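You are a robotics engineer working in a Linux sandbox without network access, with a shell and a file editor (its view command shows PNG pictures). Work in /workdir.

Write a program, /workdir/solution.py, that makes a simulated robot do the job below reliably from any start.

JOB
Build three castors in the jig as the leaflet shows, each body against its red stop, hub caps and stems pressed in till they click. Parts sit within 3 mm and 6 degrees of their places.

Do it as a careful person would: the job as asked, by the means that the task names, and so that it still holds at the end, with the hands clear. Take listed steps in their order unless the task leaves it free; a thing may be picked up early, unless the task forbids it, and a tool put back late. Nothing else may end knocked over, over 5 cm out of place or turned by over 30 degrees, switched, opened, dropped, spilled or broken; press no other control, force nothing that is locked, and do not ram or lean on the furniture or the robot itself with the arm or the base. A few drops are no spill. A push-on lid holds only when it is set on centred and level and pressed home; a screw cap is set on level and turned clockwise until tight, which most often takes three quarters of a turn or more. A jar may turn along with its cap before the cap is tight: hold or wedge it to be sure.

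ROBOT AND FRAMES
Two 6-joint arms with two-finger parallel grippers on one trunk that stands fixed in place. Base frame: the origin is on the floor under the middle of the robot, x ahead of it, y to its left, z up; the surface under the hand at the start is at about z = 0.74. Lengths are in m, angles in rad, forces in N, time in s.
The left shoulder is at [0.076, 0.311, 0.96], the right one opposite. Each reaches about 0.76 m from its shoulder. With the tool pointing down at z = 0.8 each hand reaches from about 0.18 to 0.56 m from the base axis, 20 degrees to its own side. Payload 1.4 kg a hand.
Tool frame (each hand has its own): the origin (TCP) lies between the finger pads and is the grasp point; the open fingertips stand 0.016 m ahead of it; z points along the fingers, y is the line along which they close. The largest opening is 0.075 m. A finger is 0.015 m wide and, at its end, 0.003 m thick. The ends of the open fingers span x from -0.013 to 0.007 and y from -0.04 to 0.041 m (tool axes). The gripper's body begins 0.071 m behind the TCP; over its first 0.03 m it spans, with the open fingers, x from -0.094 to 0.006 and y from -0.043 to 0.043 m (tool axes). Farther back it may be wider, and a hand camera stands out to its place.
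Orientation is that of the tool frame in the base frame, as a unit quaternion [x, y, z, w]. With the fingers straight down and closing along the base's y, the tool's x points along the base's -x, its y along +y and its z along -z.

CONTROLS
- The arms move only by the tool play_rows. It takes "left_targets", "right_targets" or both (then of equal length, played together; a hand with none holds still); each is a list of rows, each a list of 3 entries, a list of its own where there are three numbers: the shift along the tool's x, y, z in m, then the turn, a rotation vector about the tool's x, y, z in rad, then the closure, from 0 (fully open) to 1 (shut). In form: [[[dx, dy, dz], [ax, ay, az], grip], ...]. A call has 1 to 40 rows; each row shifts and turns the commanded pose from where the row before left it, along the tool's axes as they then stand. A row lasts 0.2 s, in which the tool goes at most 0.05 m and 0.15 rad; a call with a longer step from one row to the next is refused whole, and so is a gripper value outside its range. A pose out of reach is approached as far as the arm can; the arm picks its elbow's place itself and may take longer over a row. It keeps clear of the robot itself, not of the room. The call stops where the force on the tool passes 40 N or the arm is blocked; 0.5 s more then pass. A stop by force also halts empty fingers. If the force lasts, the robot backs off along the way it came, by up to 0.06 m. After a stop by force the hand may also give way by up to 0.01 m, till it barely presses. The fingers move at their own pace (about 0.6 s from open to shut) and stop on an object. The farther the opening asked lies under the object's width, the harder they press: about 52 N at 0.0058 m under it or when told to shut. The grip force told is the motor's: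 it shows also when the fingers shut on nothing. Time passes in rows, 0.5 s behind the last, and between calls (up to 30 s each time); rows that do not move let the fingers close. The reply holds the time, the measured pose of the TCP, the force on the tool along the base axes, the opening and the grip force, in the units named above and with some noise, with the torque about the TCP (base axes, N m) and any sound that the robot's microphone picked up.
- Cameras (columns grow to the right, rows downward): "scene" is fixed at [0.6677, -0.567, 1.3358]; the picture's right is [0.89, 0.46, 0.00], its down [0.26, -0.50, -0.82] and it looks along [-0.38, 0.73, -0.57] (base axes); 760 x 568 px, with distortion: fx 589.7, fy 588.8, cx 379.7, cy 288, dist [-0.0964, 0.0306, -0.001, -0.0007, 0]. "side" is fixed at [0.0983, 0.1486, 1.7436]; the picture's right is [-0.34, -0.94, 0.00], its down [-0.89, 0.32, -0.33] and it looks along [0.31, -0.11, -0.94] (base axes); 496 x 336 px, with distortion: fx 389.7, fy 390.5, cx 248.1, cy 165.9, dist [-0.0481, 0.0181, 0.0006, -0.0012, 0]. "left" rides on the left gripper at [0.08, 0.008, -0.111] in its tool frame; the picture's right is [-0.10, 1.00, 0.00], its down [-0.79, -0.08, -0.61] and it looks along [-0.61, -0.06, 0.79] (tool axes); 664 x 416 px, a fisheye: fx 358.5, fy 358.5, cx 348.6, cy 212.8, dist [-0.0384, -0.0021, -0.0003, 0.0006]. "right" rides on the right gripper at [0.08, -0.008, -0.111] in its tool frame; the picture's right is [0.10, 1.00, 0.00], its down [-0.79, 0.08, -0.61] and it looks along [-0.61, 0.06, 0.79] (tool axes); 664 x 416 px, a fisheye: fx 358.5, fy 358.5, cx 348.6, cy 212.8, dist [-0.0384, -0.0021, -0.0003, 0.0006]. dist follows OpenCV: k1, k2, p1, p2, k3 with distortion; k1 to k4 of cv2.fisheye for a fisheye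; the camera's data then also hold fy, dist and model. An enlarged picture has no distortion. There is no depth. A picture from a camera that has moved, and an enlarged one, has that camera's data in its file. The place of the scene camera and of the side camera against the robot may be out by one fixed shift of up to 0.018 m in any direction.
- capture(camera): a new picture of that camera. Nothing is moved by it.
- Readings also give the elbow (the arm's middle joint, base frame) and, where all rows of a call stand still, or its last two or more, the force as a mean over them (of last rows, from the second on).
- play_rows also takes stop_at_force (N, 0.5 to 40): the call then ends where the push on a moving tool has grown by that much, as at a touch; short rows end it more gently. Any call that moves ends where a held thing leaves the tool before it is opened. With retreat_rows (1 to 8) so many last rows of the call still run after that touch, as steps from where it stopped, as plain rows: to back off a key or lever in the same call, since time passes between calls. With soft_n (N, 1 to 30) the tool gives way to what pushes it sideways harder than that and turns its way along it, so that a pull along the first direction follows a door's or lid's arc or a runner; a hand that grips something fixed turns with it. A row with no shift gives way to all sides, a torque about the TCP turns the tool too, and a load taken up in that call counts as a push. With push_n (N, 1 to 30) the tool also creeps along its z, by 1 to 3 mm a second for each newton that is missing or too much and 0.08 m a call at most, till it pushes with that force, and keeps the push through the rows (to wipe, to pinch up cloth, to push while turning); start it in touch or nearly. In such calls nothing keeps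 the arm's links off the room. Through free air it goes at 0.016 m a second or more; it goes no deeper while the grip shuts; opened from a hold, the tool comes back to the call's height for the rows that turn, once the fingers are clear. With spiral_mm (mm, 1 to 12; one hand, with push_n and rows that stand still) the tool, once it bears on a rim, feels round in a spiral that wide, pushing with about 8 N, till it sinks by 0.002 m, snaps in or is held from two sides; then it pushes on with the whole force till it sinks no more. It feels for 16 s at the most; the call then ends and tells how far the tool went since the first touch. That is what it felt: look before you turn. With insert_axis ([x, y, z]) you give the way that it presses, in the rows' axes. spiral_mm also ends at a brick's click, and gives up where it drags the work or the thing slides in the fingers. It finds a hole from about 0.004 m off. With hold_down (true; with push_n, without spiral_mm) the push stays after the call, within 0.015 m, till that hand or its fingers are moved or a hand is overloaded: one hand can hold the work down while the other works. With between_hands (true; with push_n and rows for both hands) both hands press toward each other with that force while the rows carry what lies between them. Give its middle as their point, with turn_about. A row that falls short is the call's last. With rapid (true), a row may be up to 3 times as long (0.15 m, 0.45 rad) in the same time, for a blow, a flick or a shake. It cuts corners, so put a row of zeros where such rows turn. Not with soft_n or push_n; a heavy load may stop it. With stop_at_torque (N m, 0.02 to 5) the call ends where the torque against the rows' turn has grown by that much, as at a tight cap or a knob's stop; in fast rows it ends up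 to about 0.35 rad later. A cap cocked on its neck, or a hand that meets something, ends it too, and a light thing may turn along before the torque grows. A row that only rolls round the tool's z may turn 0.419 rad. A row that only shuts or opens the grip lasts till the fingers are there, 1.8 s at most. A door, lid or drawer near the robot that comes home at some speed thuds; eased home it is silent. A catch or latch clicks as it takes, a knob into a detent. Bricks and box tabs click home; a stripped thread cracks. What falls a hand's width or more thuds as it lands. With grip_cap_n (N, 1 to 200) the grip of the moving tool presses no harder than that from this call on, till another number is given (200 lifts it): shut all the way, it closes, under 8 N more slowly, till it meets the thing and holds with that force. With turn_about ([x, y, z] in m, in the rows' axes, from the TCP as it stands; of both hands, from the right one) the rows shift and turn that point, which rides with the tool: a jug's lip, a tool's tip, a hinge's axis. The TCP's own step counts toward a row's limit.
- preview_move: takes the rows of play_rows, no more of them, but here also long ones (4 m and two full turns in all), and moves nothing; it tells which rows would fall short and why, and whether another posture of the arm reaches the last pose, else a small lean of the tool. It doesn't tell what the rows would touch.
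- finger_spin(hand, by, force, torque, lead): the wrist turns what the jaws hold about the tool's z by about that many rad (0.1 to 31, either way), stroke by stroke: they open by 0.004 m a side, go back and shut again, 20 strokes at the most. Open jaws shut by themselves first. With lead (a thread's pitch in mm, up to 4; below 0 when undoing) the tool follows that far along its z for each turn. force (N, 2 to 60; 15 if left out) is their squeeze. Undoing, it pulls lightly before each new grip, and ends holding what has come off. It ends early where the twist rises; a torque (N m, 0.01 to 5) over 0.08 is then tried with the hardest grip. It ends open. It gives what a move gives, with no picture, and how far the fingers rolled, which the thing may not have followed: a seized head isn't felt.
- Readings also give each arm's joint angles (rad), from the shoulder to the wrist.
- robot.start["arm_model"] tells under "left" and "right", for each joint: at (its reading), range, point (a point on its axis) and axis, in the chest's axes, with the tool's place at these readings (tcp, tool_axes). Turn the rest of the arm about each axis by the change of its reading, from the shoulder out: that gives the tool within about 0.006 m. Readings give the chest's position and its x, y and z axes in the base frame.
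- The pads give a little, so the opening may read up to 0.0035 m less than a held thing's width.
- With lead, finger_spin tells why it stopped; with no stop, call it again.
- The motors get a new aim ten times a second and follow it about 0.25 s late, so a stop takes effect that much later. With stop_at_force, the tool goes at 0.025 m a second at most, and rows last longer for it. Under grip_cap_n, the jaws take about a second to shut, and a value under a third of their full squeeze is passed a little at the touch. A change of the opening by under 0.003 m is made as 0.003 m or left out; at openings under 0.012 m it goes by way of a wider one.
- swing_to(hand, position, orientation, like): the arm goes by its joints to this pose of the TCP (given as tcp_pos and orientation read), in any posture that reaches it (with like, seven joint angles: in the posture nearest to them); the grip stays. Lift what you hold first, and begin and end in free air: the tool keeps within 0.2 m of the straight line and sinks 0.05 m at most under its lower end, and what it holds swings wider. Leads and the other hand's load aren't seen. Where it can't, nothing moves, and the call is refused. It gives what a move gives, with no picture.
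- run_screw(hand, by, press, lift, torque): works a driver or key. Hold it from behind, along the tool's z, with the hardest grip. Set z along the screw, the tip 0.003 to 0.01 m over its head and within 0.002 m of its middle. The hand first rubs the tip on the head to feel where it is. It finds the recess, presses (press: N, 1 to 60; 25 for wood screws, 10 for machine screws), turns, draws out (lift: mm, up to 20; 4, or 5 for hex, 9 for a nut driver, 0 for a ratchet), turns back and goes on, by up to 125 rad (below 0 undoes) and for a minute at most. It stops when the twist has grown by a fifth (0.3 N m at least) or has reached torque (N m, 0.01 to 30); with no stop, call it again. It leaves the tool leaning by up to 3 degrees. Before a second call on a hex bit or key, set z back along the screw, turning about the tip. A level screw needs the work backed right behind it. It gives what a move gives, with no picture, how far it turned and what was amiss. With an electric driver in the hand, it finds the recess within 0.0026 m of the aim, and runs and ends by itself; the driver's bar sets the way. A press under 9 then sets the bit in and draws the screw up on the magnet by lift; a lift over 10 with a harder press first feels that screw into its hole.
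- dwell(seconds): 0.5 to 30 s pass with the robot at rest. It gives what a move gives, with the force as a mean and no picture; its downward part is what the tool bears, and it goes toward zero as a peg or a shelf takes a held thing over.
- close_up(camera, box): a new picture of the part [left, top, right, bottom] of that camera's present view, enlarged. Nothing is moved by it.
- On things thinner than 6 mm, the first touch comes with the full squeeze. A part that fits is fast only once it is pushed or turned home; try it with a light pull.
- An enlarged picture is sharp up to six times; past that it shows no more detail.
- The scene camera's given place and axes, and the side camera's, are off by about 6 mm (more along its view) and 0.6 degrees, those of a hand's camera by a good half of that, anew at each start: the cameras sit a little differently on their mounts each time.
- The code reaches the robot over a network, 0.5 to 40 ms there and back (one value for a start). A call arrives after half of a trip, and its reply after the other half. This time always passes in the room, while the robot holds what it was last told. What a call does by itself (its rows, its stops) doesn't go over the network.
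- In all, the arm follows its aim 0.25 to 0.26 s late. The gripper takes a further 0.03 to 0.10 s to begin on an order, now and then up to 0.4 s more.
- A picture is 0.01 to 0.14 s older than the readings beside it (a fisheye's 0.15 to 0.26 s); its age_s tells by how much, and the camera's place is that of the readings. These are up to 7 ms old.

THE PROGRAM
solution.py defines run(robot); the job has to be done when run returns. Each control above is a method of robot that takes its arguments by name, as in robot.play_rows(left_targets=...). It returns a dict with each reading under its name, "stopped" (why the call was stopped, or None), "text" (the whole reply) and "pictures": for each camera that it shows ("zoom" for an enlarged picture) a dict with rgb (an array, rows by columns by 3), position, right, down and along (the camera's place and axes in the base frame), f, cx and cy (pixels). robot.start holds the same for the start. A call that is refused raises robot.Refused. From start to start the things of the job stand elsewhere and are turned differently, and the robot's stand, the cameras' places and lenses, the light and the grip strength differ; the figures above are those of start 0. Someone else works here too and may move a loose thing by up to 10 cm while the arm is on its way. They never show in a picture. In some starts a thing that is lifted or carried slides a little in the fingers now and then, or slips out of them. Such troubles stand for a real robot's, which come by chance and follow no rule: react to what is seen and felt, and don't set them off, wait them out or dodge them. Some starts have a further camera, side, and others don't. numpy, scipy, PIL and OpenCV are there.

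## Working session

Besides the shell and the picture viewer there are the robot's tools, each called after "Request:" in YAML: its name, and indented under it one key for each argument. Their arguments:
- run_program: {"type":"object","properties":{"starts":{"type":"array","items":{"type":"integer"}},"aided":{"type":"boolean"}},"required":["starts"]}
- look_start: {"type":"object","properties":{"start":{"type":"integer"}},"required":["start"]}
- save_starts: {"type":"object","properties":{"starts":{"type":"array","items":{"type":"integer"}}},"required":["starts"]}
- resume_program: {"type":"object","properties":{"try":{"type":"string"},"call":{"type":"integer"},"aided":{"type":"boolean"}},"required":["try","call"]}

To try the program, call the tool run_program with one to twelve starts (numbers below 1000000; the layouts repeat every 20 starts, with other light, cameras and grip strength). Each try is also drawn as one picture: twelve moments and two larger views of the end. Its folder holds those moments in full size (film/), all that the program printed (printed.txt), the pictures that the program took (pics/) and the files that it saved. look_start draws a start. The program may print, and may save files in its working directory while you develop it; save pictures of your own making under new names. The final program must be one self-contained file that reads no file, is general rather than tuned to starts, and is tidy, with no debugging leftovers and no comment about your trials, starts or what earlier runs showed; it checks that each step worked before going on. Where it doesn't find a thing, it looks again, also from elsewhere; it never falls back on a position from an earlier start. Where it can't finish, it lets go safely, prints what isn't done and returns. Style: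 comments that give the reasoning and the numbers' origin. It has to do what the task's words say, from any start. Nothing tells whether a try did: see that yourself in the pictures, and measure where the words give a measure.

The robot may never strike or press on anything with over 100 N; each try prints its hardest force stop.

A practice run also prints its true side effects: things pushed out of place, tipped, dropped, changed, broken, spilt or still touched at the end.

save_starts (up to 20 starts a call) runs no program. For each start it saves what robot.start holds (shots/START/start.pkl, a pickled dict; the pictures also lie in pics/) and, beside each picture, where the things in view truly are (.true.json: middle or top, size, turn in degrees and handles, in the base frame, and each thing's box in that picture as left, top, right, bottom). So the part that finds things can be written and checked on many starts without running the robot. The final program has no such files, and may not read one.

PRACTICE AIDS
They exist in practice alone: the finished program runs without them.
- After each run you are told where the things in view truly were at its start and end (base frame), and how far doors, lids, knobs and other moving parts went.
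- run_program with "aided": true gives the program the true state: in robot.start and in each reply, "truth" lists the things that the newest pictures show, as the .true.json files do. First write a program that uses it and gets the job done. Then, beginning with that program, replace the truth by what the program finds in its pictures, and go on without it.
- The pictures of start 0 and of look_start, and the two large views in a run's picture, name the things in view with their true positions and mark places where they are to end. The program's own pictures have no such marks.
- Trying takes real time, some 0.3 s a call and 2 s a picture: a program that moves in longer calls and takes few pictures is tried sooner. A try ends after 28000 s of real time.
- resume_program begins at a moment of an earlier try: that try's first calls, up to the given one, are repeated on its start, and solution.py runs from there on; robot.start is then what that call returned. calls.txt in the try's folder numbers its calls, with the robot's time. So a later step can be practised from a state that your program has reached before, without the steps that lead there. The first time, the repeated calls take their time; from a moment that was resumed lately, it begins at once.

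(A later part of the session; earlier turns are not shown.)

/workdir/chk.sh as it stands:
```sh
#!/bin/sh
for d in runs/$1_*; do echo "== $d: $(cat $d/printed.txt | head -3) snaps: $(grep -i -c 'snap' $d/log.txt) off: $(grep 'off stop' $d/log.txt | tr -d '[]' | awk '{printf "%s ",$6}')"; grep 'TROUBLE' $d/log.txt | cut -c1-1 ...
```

Request:
run_program:
  starts: [100,102,104,105,107,109,110,111,113,115,116,118]

```text
start 100: the program ran to its end; ended at 901 s after 562 calls; force stops 0; side effects: none; picture: runs/043_start100/film.png
truly, at the start (base frame, m): castor axle middle [0.306, 0.005, 0.78], turned -144.0 degrees; castor wheel middle [0.35, 0.415, 0.757], turned -90.0 degrees; castor wheel middle [0.35, 0.335, 0.757], turned -90.0 degrees; castor body middle [0.36, -0.062, 0.758], turned -90.0 degrees; castor axle middle [0.307, -0.147, 0.78], turned -175.0 degrees; castor wheel middle [0.43, 0.415, 0.757], turned -90.0 degrees; castor wheel middle [0.43, 0.335, 0.757], turned -90.0 degrees; castor body middle [0.45, -0.062, 0.758], turned -90.0 degrees; castor axle middle [0.528, -0.153, 0.78], turned -54.0 degrees; castor wheel middle [0.51, 0.415, 0.757], turned -90.0 degrees; castor wheel middle [0.51, 0.335, 0.757], turned -90.0 degrees; castor body middle [0.54, -0.062, 0.758], turned -90.0 degrees; hub cap middle [0.6, 0.19, 0.755], turned -90.0 degrees; castor stem middle [0.592, 0.406, 0.766], turned -90.0 degrees; hub cap middle [0.6, 0.13, 0.755], turned -90.0 degrees; castor stem middle [0.592, 0.351, 0.766], turned -90.0 degrees
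truly, at the end (base frame, m): castor axle middle [0.47, 0.055, 0.79], turned -131.0 degrees; castor wheel middle [0.47, 0.235, 0.77], turned -176.0 degrees; castor wheel middle [0.47, 0.145, 0.805], turned -125.0 degrees; castor body middle [0.46, 0.138, 0.788], turned -91.0 degrees; castor axle middle [0.47, 0.145, 0.79], turned -140.0 degrees; castor wheel middle [0.47, 0.145, 0.77], turned -162.0 degrees; castor wheel middle [0.47, 0.055, 0.77], turned -150.0 degrees; castor body middle [0.46, 0.048, 0.788], turned -91.0 degrees; castor axle middle [0.47, 0.235, 0.79], turned -21.0 degrees; castor wheel middle [0.47, 0.235, 0.805], turned -114.0 degrees; castor wheel middle [0.47, 0.055, 0.805], turned -128.0 degrees; castor body middle [0.46, 0.228, 0.788], turned -90.0 degrees; hub cap middle [0.47, 0.055, 0.821], turned -66.0 degrees; castor stem middle [0.427, 0.212, 0.788], turned -90.0 degrees; hub cap middle [0.47, 0.145, 0.821], turned -54.0 degrees; castor stem middle [0.427, 0.122, 0.788], turned -91.0 degrees

start 102: the program ran to its end; ended at 1163 s after 667 calls; force stops 0; side effects: none; picture: runs/043_start102/film.png
truly, at the start (base frame, m): castor axle middle [0.299, -0.09, 0.78], turned -139.0 degrees; castor wheel middle [0.279, 0.486, 0.757], turned -90.0 degrees; castor wheel middle [0.269, 0.346, 0.757], turned 102.0 degrees; castor body middle [0.289, 0.009, 0.758], turned -90.0 degrees; castor axle middle [0.566, -0.013, 0.78], turned 178.0 degrees; castor wheel middle [0.578, 0.517, 0.757], turned 125.0 degrees; castor wheel middle [0.359, 0.406, 0.757], turned -90.0 degrees; castor body middle [0.379, 0.009, 0.758], turned -90.0 degrees; castor axle middle [0.473, -0.149, 0.747], turned 1.0 degrees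; castor wheel middle [0.412, 0.511, 0.757], turned 96.0 degrees; castor wheel middle [0.439, 0.406, 0.757], turned -90.0 degrees; castor body middle [0.469, 0.009, 0.758], turned -90.0 degrees; hub cap middle [0.529, 0.261, 0.755], turned -90.0 degrees; castor stem middle [0.521, 0.476, 0.766], turned -90.0 degrees; hub cap middle [0.529, 0.201, 0.755], turned -90.0 degrees; castor stem middle [0.521, 0.421, 0.766], turned -90.0 degrees
truly, at the end (base frame, m): castor axle middle [0.399, 0.126, 0.79], turned -103.0 degrees; castor wheel middle [0.399, 0.306, 0.77], turned 162.0 degrees; castor wheel middle [0.399, 0.216, 0.806], turned 31.0 degrees; castor body middle [0.389, 0.299, 0.788], turned -90.0 degrees; castor axle middle [0.399, 0.216, 0.79], turned -156.0 degrees; castor wheel middle [0.399, 0.306, 0.805], turned 102.0 degrees; castor wheel middle [0.399, 0.216, 0.77], turned -161.0 degrees; castor body middle [0.388, 0.119, 0.788], turned -89.0 degrees; castor axle middle [0.399, 0.306, 0.79], turned 128.0 degrees; castor wheel middle [0.399, 0.126, 0.806], turned 37.0 degrees; castor wheel middle [0.399, 0.126, 0.77], turned -161.0 degrees; castor body middle [0.389, 0.209, 0.788], turned -90.0 degrees; hub cap middle [0.399, 0.126, 0.821], turned -114.0 degrees; castor stem middle [0.356, 0.283, 0.788], turned -90.0 degrees; hub cap middle [0.399, 0.216, 0.821], turned -86.0 degrees; castor stem middle [0.355, 0.103, 0.788], turned -89.0 degrees

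start 104: the program ran to its end; ended at 985 s after 593 calls; force stops 0; side effects: none; picture: runs/043_start104/film.png
truly, at the start (base frame, m): castor axle middle [0.322, -0.091, 0.78], turned 134.0 degrees; castor wheel middle [0.264, 0.508, 0.757], turned 137.0 degrees; castor wheel middle [0.264, 0.387, 0.757], turned 52.0 degrees; castor body middle [0.289, 0.009, 0.758], turned -90.0 degrees; castor axle middle [0.344, -0.057, 0.78], turned -2.0 degrees; castor wheel middle [0.359, 0.486, 0.757], turned -90.0 degrees; castor wheel middle [0.359, 0.406, 0.757], turned -90.0 degrees; castor body middle [0.379, 0.009, 0.758], turned -90.0 degrees; castor axle middle [0.504, -0.094, 0.78], turned -49.0 degrees; castor wheel middle [0.439, 0.486, 0.757], turned -90.0 degrees; castor wheel middle [0.439, 0.406, 0.757], turned -90.0 degrees; castor body middle [0.469, 0.009, 0.758], turned -90.0 degrees; hub cap middle [0.529, 0.261, 0.755], turned -90.0 degrees; castor stem middle [0.521, 0.476, 0.766], turned -90.0 degrees; hub cap middle [0.529, 0.201, 0.755], turned -90.0 degrees; castor stem middle [0.521, 0.421, 0.766], turned -90.0 degrees
truly, at the end (base frame, m): castor axle middle [0.399, 0.216, 0.79], turned -177.0 degrees; castor wheel middle [0.399, 0.306, 0.77], turned 29.0 degrees; castor wheel middle [0.399, 0.306, 0.805], turned -8.0 degrees; castor body middle [0.389, 0.299, 0.788], turned -90.0 degrees; castor axle middle [0.399, 0.126, 0.79], turned 20.0 degrees; castor wheel middle [0.399, 0.126, 0.77], turned -173.0 degrees; castor wheel middle [0.399, 0.216, 0.77], turned -150.0 degrees; castor body middle [0.389, 0.119, 0.788], turned -89.0 degrees; castor axle middle [0.399, 0.306, 0.79], turned 1.0 degrees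; castor wheel middle [0.4, 0.216, 0.805], turned -126.0 degrees; castor wheel middle [0.399, 0.126, 0.805], turned -125.0 degrees; castor body middle [0.389, 0.209, 0.788], turned -91.0 degrees; hub cap middle [0.399, 0.126, 0.821], turned -101.0 degrees; castor stem middle [0.356, 0.282, 0.788], turned -90.0 degrees; hub cap middle [0.399, 0.216, 0.821], turned -90.0 degrees; castor stem middle [0.356, 0.193, 0.788], turned -91.0 degrees

start 105: the program ran to its end; ended at 1049 s after 603 calls; force stops 0; side effects: none; picture: runs/043_start105/film.png
truly, at the start (base frame, m): castor axle middle [0.343, -0.105, 0.747], turned 178.0 degrees; castor wheel middle [0.314, 0.521, 0.757], turned -90.0 degrees; castor wheel middle [0.314, 0.406, 0.757], turned 48.0 degrees; castor body middle [0.324, 0.044, 0.758], turned -90.0 degrees; castor axle middle [0.301, -0.047, 0.78], turned -47.0 degrees; castor wheel middle [0.394, 0.521, 0.757], turned -90.0 degrees; castor wheel middle [0.394, 0.441, 0.757], turned -90.0 degrees; castor body middle [0.414, 0.044, 0.758], turned -90.0 degrees; castor axle middle [0.28, 0.105, 0.78], turned -95.0 degrees; castor wheel middle [0.474, 0.521, 0.757], turned -90.0 degrees; castor wheel middle [0.627, 0.541, 0.757], turned -19.0 degrees; castor body middle [0.504, 0.044, 0.758], turned -90.0 degrees; hub cap middle [0.564, 0.296, 0.755], turned -90.0 degrees; castor stem middle [0.556, 0.512, 0.766], turned -90.0 degrees; hub cap middle [0.564, 0.236, 0.755], turned -90.0 degrees; castor stem middle [0.556, 0.457, 0.766], turned -90.0 degrees
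truly, at the end (base frame, m): castor wheel middle [0.434, 0.251, 0.77], turned -174.0 degrees; castor wheel middle [0.435, 0.341, 0.77], turned -24.0 degrees; castor body middle [0.425, 0.335, 0.788], turned -91.0 degrees; castor axle middle [0.435, 0.251, 0.79], turned 4.0 degrees; castor wheel middle [0.435, 0.161, 0.805], turned -151.0 degrees; castor wheel middle [0.434, 0.161, 0.77], turned -174.0 degrees; castor body middle [0.425, 0.155, 0.788], turned -91.0 degrees; castor axle middle [0.434, 0.161, 0.79], turned -75.0 degrees; castor wheel middle [0.435, 0.251, 0.805], turned -127.0 degrees; castor wheel middle [0.435, 0.341, 0.805], turned -32.0 degrees; castor body middle [0.425, 0.244, 0.788], turned -91.0 degrees; hub cap middle [0.434, 0.161, 0.821], turned -114.0 degrees; castor stem middle [0.392, 0.319, 0.788], turned -91.0 degrees; hub cap middle [0.435, 0.251, 0.821], turned -89.0 degrees; castor stem middle [0.391, 0.229, 0.788], turned -91.0 degrees; hub cap middle [0.435, 0.341, 0.821], turned -65.0 degrees

start 107: the program ran to its end; ended at 1171 s after 679 calls; force stops 0; side effects: none; picture: runs/043_start107/film.png
truly, at the start (base frame, m): castor axle middle [0.351, -0.122, 0.78], turned 161.0 degrees; castor wheel middle [0.314, 0.45, 0.757], turned -90.0 degrees; castor wheel middle [0.314, 0.37, 0.757], turned -90.0 degrees; castor body middle [0.324, -0.027, 0.758], turned -90.0 degrees; castor axle middle [0.535, -0.097, 0.78], turned 138.0 degrees; castor wheel middle [0.394, 0.45, 0.757], turned -90.0 degrees; castor wheel middle [0.394, 0.37, 0.757], turned -90.0 degrees; castor body middle [0.414, -0.027, 0.758], turned -90.0 degrees; castor axle middle [0.286, -0.176, 0.747], turned -14.0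 degrees; castor wheel middle [0.474, 0.45, 0.757], turned -90.0 degrees; castor wheel middle [0.474, 0.37, 0.757], turned -90.0 degrees; castor body middle [0.504, -0.027, 0.758], turned -90.0 degrees; hub cap middle [0.564, 0.225, 0.755], turned -90.0 degrees; castor stem middle [0.556, 0.441, 0.766], turned -90.0 degrees; hub cap middle [0.564, 0.165, 0.755], turned -90.0 degrees; castor stem middle [0.556, 0.386, 0.766], turned -90.0 degrees
truly, at the end (base frame, m): castor axle middle [0.435, 0.181, 0.79], turned -165.0 degrees; castor wheel middle [0.435, 0.271, 0.77], turned -175.0 degrees; castor wheel middle [0.435, 0.27, 0.805], turned -138.0 degrees; castor body middle [0.425, 0.264, 0.788], turned -91.0 degrees; castor axle middle [0.435, 0.091, 0.79], turned 164.0 degrees; castor wheel middle [0.434, 0.091, 0.77], turned -174.0 degrees; castor wheel middle [0.435, 0.181, 0.77], turned -162.0 degrees; castor body middle [0.424, 0.084, 0.788], turned -90.0 degrees; castor axle middle [0.435, 0.271, 0.79], turned 171.0 degrees; castor wheel middle [0.434, 0.181, 0.806], turned -139.0 degrees; castor wheel middle [0.434, 0.091, 0.805], turned -137.0 degrees; castor body middle [0.424, 0.174, 0.788], turned -90.0 degrees; hub cap middle [0.435, 0.091, 0.821], turned -113.0 degrees; castor stem middle [0.392, 0.248, 0.788], turned -91.0 degrees; hub cap middle [0.435, 0.181, 0.821], turned -102.0 degrees; castor stem middle [0.391, 0.158, 0.788], turned -90.0 degrees

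start 109: the program ran to its end; ended at 1038 s after 643 calls; force stops 0; side effects: none; picture: runs/043_start109/film.png
truly, at the start (base frame, m): castor axle middle [0.287, -0.12, 0.78], turned -79.0 degrees; castor wheel middle [0.314, 0.45, 0.757], turned -90.0 degrees; castor wheel middle [0.296, 0.341, 0.757], turned 24.0 degrees; castor body middle [0.324, -0.027, 0.758], turned -90.0 degrees; castor axle middle [0.535, -0.122, 0.78], turned -147.0 degrees; castor wheel middle [0.394, 0.45, 0.757], turned -90.0 degrees; castor wheel middle [0.394, 0.37, 0.757], turned -90.0 degrees; castor body middle [0.414, -0.027, 0.758], turned -90.0 degrees; castor axle middle [0.59, -0.056, 0.78], turned -65.0 degrees; castor wheel middle [0.474, 0.45, 0.757], turned -90.0 degrees; castor wheel middle [0.474, 0.37, 0.757], turned -90.0 degrees; castor body middle [0.504, -0.027, 0.758], turned -90.0 degrees; hub cap middle [0.564, 0.225, 0.755], turned -90.0 degrees; castor stem middle [0.556, 0.441, 0.766], turned -90.0 degrees; hub cap middle [0.564, 0.165, 0.755], turned -90.0 degrees; castor stem middle [0.556, 0.386, 0.766], turned -90.0 degrees
truly, at the end (base frame, m): castor axle middle [0.435, 0.091, 0.79], turned -41.0 degrees; castor wheel middle [0.435, 0.271, 0.77], turned -162.0 degrees; castor wheel middle [0.435, 0.271, 0.805], turned -26.0 degrees; castor body middle [0.425, 0.264, 0.788], turned -91.0 degrees; castor axle middle [0.435, 0.181, 0.79], turned -135.0 degrees; castor wheel middle [0.435, 0.181, 0.77], turned -174.0 degrees; castor wheel middle [0.434, 0.091, 0.77], turned -161.0 degrees; castor body middle [0.425, 0.084, 0.788], turned -91.0 degrees; castor axle middle [0.435, 0.271, 0.79], turned -29.0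 degrees; castor wheel middle [0.435, 0.181, 0.805], turned -127.0 degrees; castor wheel middle [0.435, 0.09, 0.805], turned -129.0 degrees; castor body middle [0.425, 0.174, 0.788], turned -90.0 degrees; hub cap middle [0.435, 0.091, 0.821], turned -101.0 degrees; castor stem middle [0.392, 0.068, 0.788], turned -91.0 degrees; hub cap middle [0.435, 0.181, 0.821], turned -89.0 degrees; castor stem middle [0.392, 0.248, 0.788], turned -91.0 degrees

start 110: the program ran to its end; ended at 1000 s after 644 calls; force stops 0; side effects: none; picture: runs/043_start110/film.png
truly, at the start (base frame, m): castor axle middle [0.338, 0.02, 0.78], turned -82.0 degrees; castor wheel middle [0.33, 0.445, 0.757], turned -63.0 degrees; castor wheel middle [0.35, 0.335, 0.757], turned -90.0 degrees; castor body middle [0.36, -0.062, 0.758], turned -90.0 degrees; castor axle middle [0.314, -0.154, 0.78], turned -69.0 degrees; castor wheel middle [0.43, 0.415, 0.757], turned -90.0 degrees; castor wheel middle [0.43, 0.335, 0.757], turned -90.0 degrees; castor body middle [0.45, -0.062, 0.758], turned -90.0 degrees; castor axle middle [0.366, -0.158, 0.78], turned 132.0 degrees; castor wheel middle [0.51, 0.415, 0.757], turned -90.0 degrees; castor wheel middle [0.51, 0.335, 0.757], turned -90.0 degrees; castor body middle [0.54, -0.062, 0.758], turned -90.0 degrees; hub cap middle [0.6, 0.19, 0.755], turned -90.0 degrees; castor stem middle [0.592, 0.406, 0.766], turned -90.0 degrees; hub cap middle [0.6, 0.13, 0.755], turned -90.0 degrees; castor stem middle [0.592, 0.351, 0.766], turned -90.0 degrees
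truly, at the end (base frame, m): castor axle middle [0.47, 0.055, 0.79], turned -67.0 degrees; castor wheel middle [0.47, 0.235, 0.77], turned -147.0 degrees; castor wheel middle [0.47, 0.146, 0.805], turned -115.0 degrees; castor body middle [0.46, 0.139, 0.788], turned -89.0 degrees; castor axle middle [0.47, 0.146, 0.79], turned -32.0 degrees; castor wheel middle [0.47, 0.145, 0.77], turned -159.0 degrees; castor wheel middle [0.47, 0.055, 0.77], turned -150.0 degrees; castor body middle [0.46, 0.048, 0.788], turned -91.0 degrees; castor axle middle [0.47, 0.235, 0.79], turned -180.0 degrees; castor wheel middle [0.47, 0.235, 0.805], turned -114.0 degrees; castor wheel middle [0.47, 0.056, 0.805], turned -127.0 degrees; castor body middle [0.46, 0.229, 0.788], turned -90.0 degrees; hub cap middle [0.47, 0.055, 0.821], turned -78.0 degrees; castor stem middle [0.427, 0.033, 0.788], turned -91.0 degrees; hub cap middle [0.47, 0.146, 0.821], turned -54.0 degrees; castor stem middle [0.427, 0.212, 0.788], turned -90.0 degrees

start 111: the program ran to its end; ended at 936 s after 576 calls; force stops 0; side effects: none; picture: runs/043_start111/film.png
truly, at the start (base frame, m): castor axle middle [0.266, 0.017, 0.78], turned -14.0 degrees; castor wheel middle [0.314, 0.45, 0.757], turned -90.0 degrees; castor wheel middle [0.334, 0.323, 0.757], turned -144.0 degrees; castor body middle [0.324, -0.027, 0.758], turned -90.0 degrees; castor axle middle [0.532, -0.105, 0.78], turned -162.0 degrees; castor wheel middle [0.617, 0.479, 0.757], turned 11.0 degrees; castor wheel middle [0.394, 0.37, 0.757], turned -90.0 degrees; castor body middle [0.414, -0.027, 0.758], turned -90.0 degrees; castor axle middle [0.281, 0.061, 0.78], turned -155.0 degrees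; castor wheel middle [0.502, 0.472, 0.757], turned 140.0 degrees; castor wheel middle [0.474, 0.37, 0.757], turned -90.0 degrees; castor body middle [0.504, -0.027, 0.758], turned -90.0 degrees; hub cap middle [0.564, 0.225, 0.755], turned -90.0 degrees; castor stem middle [0.556, 0.441, 0.766], turned -90.0 degrees; hub cap middle [0.564, 0.165, 0.755], turned -90.0 degrees; castor stem middle [0.556, 0.386, 0.766], turned -90.0 degrees
truly, at the end (base frame, m): castor axle middle [0.435, 0.091, 0.79], turned 24.0 degrees; castor wheel middle [0.435, 0.181, 0.77], turned -173.0 degrees; castor wheel middle [0.435, 0.271, 0.77], turned 155.0 degrees; castor body middle [0.425, 0.264, 0.788], turned -91.0 degrees; castor axle middle [0.435, 0.271, 0.79], turned -126.0 degrees; castor wheel middle [0.435, 0.27, 0.805], turned -13.0 degrees; castor wheel middle [0.435, 0.091, 0.77], turned -161.0 degrees; castor body middle [0.425, 0.084, 0.788], turned -91.0 degrees; castor axle middle [0.435, 0.181, 0.79], turned -114.0 degrees; castor wheel middle [0.435, 0.181, 0.805], turned 103.0 degrees; castor wheel middle [0.435, 0.091, 0.805], turned -126.0 degrees; castor body middle [0.425, 0.174, 0.788], turned -91.0 degrees; hub cap middle [0.435, 0.091, 0.821], turned -101.0 degrees; castor stem middle [0.392, 0.068, 0.788], turned -91.0 degrees; hub cap middle [0.435, 0.181, 0.821], turned -90.0 degrees; castor stem middle [0.391, 0.248, 0.788], turned -91.0 degrees

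start 113: the program ran to its end; ended at 907 s after 536 calls; force stops 0; side effects: none; picture: runs/043_start113/film.png
truly, at the start (base frame, m): castor axle middle [0.367, -0.158, 0.78], turned 176.0 degrees; castor wheel middle [0.323, 0.424, 0.757], turned 6.0 degrees; castor wheel middle [0.25, 0.336, 0.757], turned 136.0 degrees; castor body middle [0.289, -0.062, 0.758], turned -90.0 degrees; castor axle middle [0.517, -0.165, 0.78], turned 151.0 degrees; castor wheel middle [0.615, 0.436, 0.757], turned -5.0 degrees; castor wheel middle [0.359, 0.335, 0.757], turned -90.0 degrees; castor body middle [0.379, -0.062, 0.758], turned -90.0 degrees; castor axle middle [0.569, -0.096, 0.78], turned -107.0 degrees; castor wheel middle [0.439, 0.415, 0.757], turned -90.0 degrees; castor wheel middle [0.439, 0.335, 0.757], turned -90.0 degrees; castor body middle [0.469, -0.062, 0.758], turned -90.0 degrees; hub cap middle [0.529, 0.19, 0.755], turned -90.0 degrees; castor stem middle [0.521, 0.406, 0.766], turned -90.0 degrees; hub cap middle [0.529, 0.13, 0.755], turned -90.0 degrees; castor stem middle [0.521, 0.351, 0.766], turned -90.0 degrees
truly, at the end (base frame, m): castor axle middle [0.399, 0.055, 0.79], turned -159.0 degrees; castor wheel middle [0.4, 0.055, 0.805], turned -55.0 degrees; castor wheel middle [0.399, 0.145, 0.806], turned 53.0 degrees; castor body middle [0.389, 0.228, 0.788], turned -90.0 degrees; castor axle middle [0.399, 0.145, 0.79], turned -172.0 degrees; castor wheel middle [0.399, 0.235, 0.805], turned -29.0 degrees; castor wheel middle [0.398, 0.235, 0.77], turned -138.0 degrees; castor body middle [0.389, 0.048, 0.788], turned -91.0 degrees; castor axle middle [0.399, 0.235, 0.79], turned -67.0 degrees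; castor wheel middle [0.399, 0.146, 0.77], turned -161.0 degrees; castor wheel middle [0.399, 0.055, 0.77], turned -150.0 degrees; castor body middle [0.389, 0.139, 0.788], turned -90.0 degrees; hub cap middle [0.399, 0.055, 0.821], turned -114.0 degrees; castor stem middle [0.356, 0.033, 0.788], turned -91.0 degrees; hub cap middle [0.399, 0.145, 0.821], turned -90.0 degrees; castor stem middle [0.51, 0.386, 0.757], turned -123.0 degrees
Not done: castor 3 lacks its stem and all after it: no stem can be brought to the nest

start 115: the program ran to its end; ended at 1002 s after 617 calls; force stops 0; side effects: none; picture: runs/043_start115/film.png
truly, at the start (base frame, m): castor axle middle [0.505, -0.132, 0.78], turned 106.0 degrees; castor wheel middle [0.279, 0.415, 0.757], turned -90.0 degrees; castor wheel middle [0.279, 0.335, 0.757], turned -90.0 degrees; castor body middle [0.289, -0.062, 0.758], turned -90.0 degrees; castor axle middle [0.308, -0.146, 0.78], turned -27.0 degrees; castor wheel middle [0.359, 0.415, 0.757], turned -90.0 degrees; castor wheel middle [0.359, 0.335, 0.757], turned -90.0 degrees; castor body middle [0.379, -0.062, 0.758], turned -90.0 degrees; castor axle middle [0.233, 0.03, 0.78], turned 174.0 degrees; castor wheel middle [0.465, 0.447, 0.757], turned -144.0 degrees; castor wheel middle [0.439, 0.335, 0.757], turned -90.0 degrees; castor body middle [0.469, -0.062, 0.758], turned -90.0 degrees; hub cap middle [0.529, 0.19, 0.755], turned -90.0 degrees; castor stem middle [0.521, 0.406, 0.766], turned -90.0 degrees; hub cap middle [0.529, 0.13, 0.755], turned -90.0 degrees; castor stem middle [0.521, 0.351, 0.766], turned -90.0 degrees
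truly, at the end (base frame, m): castor axle middle [0.4, 0.235, 0.79], turned 140.0 degrees; castor wheel middle [0.399, 0.146, 0.805], turned -162.0 degrees; castor wheel middle [0.4, 0.235, 0.805], turned -152.0 degrees; castor body middle [0.39, 0.228, 0.788], turned -91.0 degrees; castor axle middle [0.399, 0.055, 0.79], turned -1.0 degrees; castor wheel middle [0.399, 0.056, 0.77], turned -161.0 degrees; castor wheel middle [0.399, 0.146, 0.77], turned -151.0 degrees; castor body middle [0.389, 0.048, 0.788], turned -90.0 degrees; castor axle middle [0.399, 0.145, 0.79], turned -173.0 degrees; castor wheel middle [0.399, 0.055, 0.806], turned 156.0 degrees; castor wheel middle [0.399, 0.235, 0.77], turned -144.0 degrees; castor body middle [0.389, 0.138, 0.788], turned -90.0 degrees; hub cap middle [0.399, 0.055, 0.821], turned -113.0 degrees; castor stem middle [0.356, 0.122, 0.788], turned -90.0 degrees; hub cap middle [0.399, 0.145, 0.821], turned -90.0 degrees; castor stem middle [0.356, 0.213, 0.788], turned -91.0 degrees

start 116: the program ran to its end; ended at 1117 s after 633 calls; force stops 0; side effects: none; picture: runs/043_start116/film.png
truly, at the start (base frame, m): castor axle middle [0.298, -0.139, 0.747], turned 3.0 degrees; castor wheel middle [0.279, 0.486, 0.757], turned -90.0 degrees; castor wheel middle [0.279, 0.406, 0.757], turned -90.0 degrees; castor body middle [0.289, 0.009, 0.758], turned -90.0 degrees; castor axle middle [0.523, -0.091, 0.78], turned -66.0 degrees; castor wheel middle [0.359, 0.486, 0.757], turned -90.0 degrees; castor wheel middle [0.359, 0.406, 0.757], turned -90.0 degrees; castor body middle [0.379, 0.009, 0.758], turned -90.0 degrees; castor axle middle [0.472, -0.086, 0.78], turned -151.0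 degrees; castor wheel middle [0.439, 0.486, 0.757], turned -90.0 degrees; castor wheel middle [0.439, 0.406, 0.757], turned -90.0 degrees; castor body middle [0.469, 0.009, 0.758], turned -90.0 degrees; hub cap middle [0.529, 0.261, 0.755], turned -90.0 degrees; castor stem middle [0.521, 0.476, 0.766], turned -90.0 degrees; hub cap middle [0.529, 0.201, 0.755], turned -90.0 degrees; castor stem middle [0.521, 0.421, 0.766], turned -90.0 degrees
truly, at the end (base frame, m): castor axle middle [0.399, 0.306, 0.79], turned 60.0 degrees; castor wheel middle [0.399, 0.306, 0.77], turned 174.0 degrees; castor wheel middle [0.4, 0.306, 0.805], turned -115.0 degrees; castor body middle [0.39, 0.299, 0.788], turned -91.0 degrees; castor axle middle [0.399, 0.216, 0.79], turned -42.0 degrees; castor wheel middle [0.399, 0.126, 0.77], turned 176.0 degrees; castor wheel middle [0.399, 0.216, 0.77], turned -161.0 degrees; castor body middle [0.389, 0.119, 0.788], turned -91.0 degrees; castor axle middle [0.399, 0.126, 0.79], turned -125.0 degrees; castor wheel middle [0.399, 0.216, 0.806], turned -126.0 degrees; castor wheel middle [0.4, 0.126, 0.805], turned -126.0 degrees; castor body middle [0.389, 0.209, 0.788], turned -89.0 degrees; hub cap middle [0.399, 0.126, 0.821], turned -114.0 degrees; castor stem middle [0.356, 0.284, 0.788], turned -91.0 degrees; hub cap middle [0.399, 0.216, 0.821], turned -89.0 degrees; castor stem middle [0.356, 0.193, 0.788], turned -89.0 degrees

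start 118: the program ran to its end; ended at 1003 s after 620 calls; force stops 0; side effects: none; picture: runs/043_start118/film.png
truly, at the start (base frame, m): castor axle middle [0.271, 0.062, 0.78], turned -58.0 degrees; castor wheel middle [0.29, 0.453, 0.757], turned -135.0 degrees; castor wheel middle [0.302, 0.344, 0.757], turned 117.0 degrees; castor body middle [0.324, -0.027, 0.758], turned -90.0 degrees; castor axle middle [0.294, -0.117, 0.78], turned -113.0 degrees; castor wheel middle [0.394, 0.45, 0.757], turned -90.0 degrees; castor wheel middle [0.394, 0.37, 0.757], turned -90.0 degrees; castor body middle [0.414, -0.027, 0.758], turned -90.0 degrees; castor axle middle [0.585, -0.087, 0.78], turned 33.0 degrees; castor wheel middle [0.501, 0.484, 0.757], turned 64.0 degrees; castor wheel middle [0.474, 0.37, 0.757], turned -90.0 degrees; castor body middle [0.504, -0.027, 0.758], turned -90.0 degrees; hub cap middle [0.564, 0.225, 0.755], turned -90.0 degrees; castor stem middle [0.556, 0.441, 0.766], turned -90.0 degrees; hub cap middle [0.564, 0.165, 0.755], turned -90.0 degrees; castor stem middle [0.556, 0.386, 0.766], turned -90.0 degrees
truly, at the end (base frame, m): castor axle middle [0.435, 0.09, 0.79], turned -36.0 degrees; castor wheel middle [0.435, 0.27, 0.77], turned 127.0 degrees; castor wheel middle [0.435, 0.271, 0.805], turned 93.0 degrees; castor body middle [0.424, 0.264, 0.788], turned -90.0 degrees; castor axle middle [0.435, 0.181, 0.79], turned -66.0 degrees; castor wheel middle [0.435, 0.09, 0.77], turned -175.0 degrees; castor wheel middle [0.435, 0.181, 0.77], turned -150.0 degrees; castor body middle [0.425, 0.084, 0.788], turned -91.0 degrees; castor axle middle [0.435, 0.271, 0.79], turned 69.0 degrees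; castor wheel middle [0.435, 0.181, 0.805], turned 28.0 degrees; castor wheel middle [0.435, 0.09, 0.805], turned -127.0 degrees; castor body middle [0.425, 0.174, 0.788], turned -90.0 degrees; hub cap middle [0.435, 0.09, 0.821], turned -116.0 degrees; castor stem middle [0.391, 0.158, 0.788], turned -90.0 degrees; hub cap middle [0.435, 0.181, 0.821], turned -88.0 degrees; castor stem middle [0.391, 0.247, 0.788], turned -90.0 degrees
```

```bash
cd /workdir; ./chk.sh 043 | tail -40; ls src; wc -l src/*
```

```text
== runs/043_start100:  snaps: 6 off: 1.17 0.5 1.48 0.07 
== runs/043_start102:  snaps: 6 off: 2.35 0.29 2. 0.19 2.06 0.17 
== runs/043_start104:  snaps: 6 off: 1.77 0.28 0.33 -0.49 
== runs/043_start105:  snaps: 6 off: 1.21 0.85 1.17 
259 TROUBLE Stopped('stopped in row 7 (left hand): the held thing left the tool; the commanded pose is now the
== runs/043_start107:  snaps: 6 off: 1.52 0.37 1.91 0.71 0.79 
== runs/043_start109:  snaps: 6 off: 1.2 1.72 0.41 1.57 0.99 
434 TROUBLE Stopped('stopped in row 7 (left hand): the held thing left the tool; the commanded pose is now the
== runs/043_start110:  snaps: 6 off: 0.96 2.19 0.21 1.47 0.24 
== runs/043_start111:  snaps: 6 off: 1.61 1.08 1.07 0.9 
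== runs/043_start113: Not done: castor 3 lacks its stem and all after it: no stem can be brought to the nest snaps: 5 off: 0.96 2.14 0.62 
508 TROUBLE Stopped('stopped in row 9 (left hand): the held thing left the tool; the commanded pose is now the
517 TROUBLE Trouble('no stem can be brought to the nest')
517 TROUBLE Trouble('no stem can be brought to the nest')
517 TROUBLE Trouble('no stem can be brought to the nest')
517 TROUBLE Trouble('no stem can be brought to the nest')
517 TROUBLE Trouble('no stem can be brought to the nest')
517 TROUBLE Trouble('no stem can be brought to the nest')
517 TROUBLE Trouble('no stem can be brought to the nest')
517 TROUBLE Trouble('no stem can be brought to the nest')
517 TROUBLE Trouble('no stem can be brought to the nest')
517 TROUBLE Trouble('no stem can be brought to the nest')
517 TROUBLE Trouble('no stem can be brought to the nest')
== runs/043_start115:  snaps: 6 off: 1.65 0.15 1.4 0.04 0.73 
124 TROUBLE Lost('a wheel is not where it was')
== runs/043_start116:  snaps: 6 off: 0.98 1.67 0.01 0.92 
362 TROUBLE Lost('a wheel is not where it was')
== runs/043_start118:  snaps: 6 off: 0.78 1.73 0.95 1.83 -0.25 
107 TROUBLE Trouble('the fingers do not get round the axle')
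00_head.py
10_shapes.py
20_vision.py
25_search.py
30_arm.py
40_bench.py
45_finding.py
50_handling.py
55_lookout.py
60_job.py
   112 src/00_head.py
   265 src/10_shapes.py
   201 src/20_vision.py
    49 src/25_search.py
   367 src/30_arm.py
   329 src/40_bench.py
    95 src/45_finding.py
   508 src/50_handling.py
   161 src/55_lookout.py
   329 src/60_job.py
  2416 total
```

```bash
cd /workdir; tail -60 runs/043_start113/log.txt | cut -c1-200; cat runs/043_start113/printed.txt | tail -5
```

```text
514    fit o597_stem n 85 share 0.36 moved [0.31 1.27 1.68] [-0.77 -0.05  0.08]
514    fit o598_stem n 61 share 0.40 moved [ 0.36 -1.58  2.75] [ 1.68 -0.06 -0.18]
514 candidate stem 0.24 0.00 [-48. 128.  16.] 6.00
514    fit o599_stem n 83 share 0.40 moved [ 0.32 -3.55  1.52] [-8.09 -0.    0.88]
514    fit o600_stem n 43 share 0.24 moved [-0.   -2.37 -0.89] [12.21  0.05 -1.34]
514 candidate stem 0.24 0.17 [-22. 111.  16.] 30.00
514    fit o601_stem n 50 share 0.46 moved [-0.08 -4.23 -2.22] [ 4.77  0.02 -0.55]
514    fit o602_stem n 111 share 0.31 moved [ 0.16 -0.08 -0.94] [-2.68  0.06  0.26]
514 candidate stem 0.24 0.36 [118. 232.   5.] -52.80
514    fit o603_stem n 104 share 0.26 moved [-1.21 -2.44 -8.45] [ 0.01 -0.01 -0.02]
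514    fit o604_stem n 89 share 0.31 moved [-0.18 -1.8  -1.14] [-1.29  0.06  0.14]
514 candidate stem 0.24 0.05 [39. 39. 16.] 90.00
515 landed [ 2.11 -6.24 12.55 -2.61 -3.12 -1.18]
516    jig o605_jig n 27 share 0.75 moved [ 0.51  1.14 -0.48] [ 0.1  -0.05  0.06]
517    jig o606_jig n 27 share 0.75 moved [ 0.51  1.14 -0.48] [ 0.1  -0.05  0.06]
517    fit o607_stem n 237 share 0.69 moved [-0.24 -2.82 -0.18] [-5.06 -0.21  0.52]
517 confirm stem 0.69 [130. 229.   6.]
517 ways stem 2 inf None 1
517 TROUBLE Trouble('no stem can be brought to the nest')
517 ways stem 2 inf None 1
517 TROUBLE Trouble('no stem can be brought to the nest')
517 ways stem 2 inf None 1
517 TROUBLE Trouble('no stem can be brought to the nest')
517 ways stem 2 inf None 1
517 TROUBLE Trouble('no stem can be brought to the nest')
517 ways stem 2 inf None 1
517 TROUBLE Trouble('no stem can be brought to the nest')
517 ways stem 2 inf None 1
517 TROUBLE Trouble('no stem can be brought to the nest')
517 ways stem 2 inf None 1
517 TROUBLE Trouble('no stem can be brought to the nest')
517 ways stem 2 inf None 1
517 TROUBLE Trouble('no stem can be brought to the nest')
517 ways stem 2 inf None 1
517 TROUBLE Trouble('no stem can be brought to the nest')
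517 ways stem 2 inf None 1
517 TROUBLE Trouble('no stem can be brought to the nest')
517 ways stem 2 inf None 1
517 TROUBLE Trouble('no stem can be brought to the nest')
519    jig o608_jig n 117 share 0.88 moved [-0.36 -0.15  0.02] [ 0.07  0.01 -0.11]
520    jig o609_jig n 171 share 0.81 moved [ 0.29  0.24 -0.07] [-0.1  -0.02  0.09]
520    fit o610_stem n 168 share 0.72 moved [0.02 1.42 0.18] [1.15 0.04 0.  ]
520 off stop 0.72 [ 0.17  0.96 -0.04] -1.15
522    jig o611_jig n 110 share 0.86 moved [ 0.1   0.85 -0.12] [0.01 0.03 0.12]
523    jig o612_jig n 177 share 0.74 moved [0.44 0.44 0.21] [-0.03 -0.04 -0.01]
523    fit o613_stem n 197 share 0.73 moved [ 0.2   2.84 -0.19] [ 1.76  0.17 -0.  ]
523 off stop 0.73 [-0.2   2.14 -0.27] -1.76
525    jig o614_jig n 116 share 0.82 moved [-0.56 -0.34 -0.26] [ 0.06  0.07 -0.11]
525    fit o615_stem n 79 share 0.75 moved [0.22 0.05 0.18] [ 0.01  0.58 -0.  ]
526    jig o616_jig n 147 share 0.70 moved [ 0.25  0.23 -0.15] [-0.06 -0.07  0.01]
526    fit o617_stem n 196 share 0.74 moved [-0.33  0.01  0.25] [-0.05  0.07 -0.01]
528    jig o618_jig n 22 share 0.67 moved [ 0.62 -0.44  0.17] [-0.05 -0.05 -0.01]
528    fit o619_stem n 118 share 0.79 moved [-0.65 -0.21 -0.59] [ 0.11  0.03 -0.04]
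528 pick miss [-0.27  0.38 -0.55] [ 0.02 -0.06  0.15]
530 shut 12.80 0.10
534    jig o620_jig n 111 share 0.84 moved [ 0.15  0.85 -0.18] [0.02 0.03 0.12]
535    jig o621_jig n 176 share 0.74 moved [0.41 0.45 0.17] [-0.03 -0.04 -0.  ]
535    fit o622_stem n 198 share 0.74 moved [0.28 0.57 0.22] [-0.12  0.14 -0.  ]
535 off stop 0.74 [ 0.22  0.62 -0.34] 0.12
536 cpu 118.93
Not done: castor 3 lacks its stem and all after it: no stem can be brought to the nest
```

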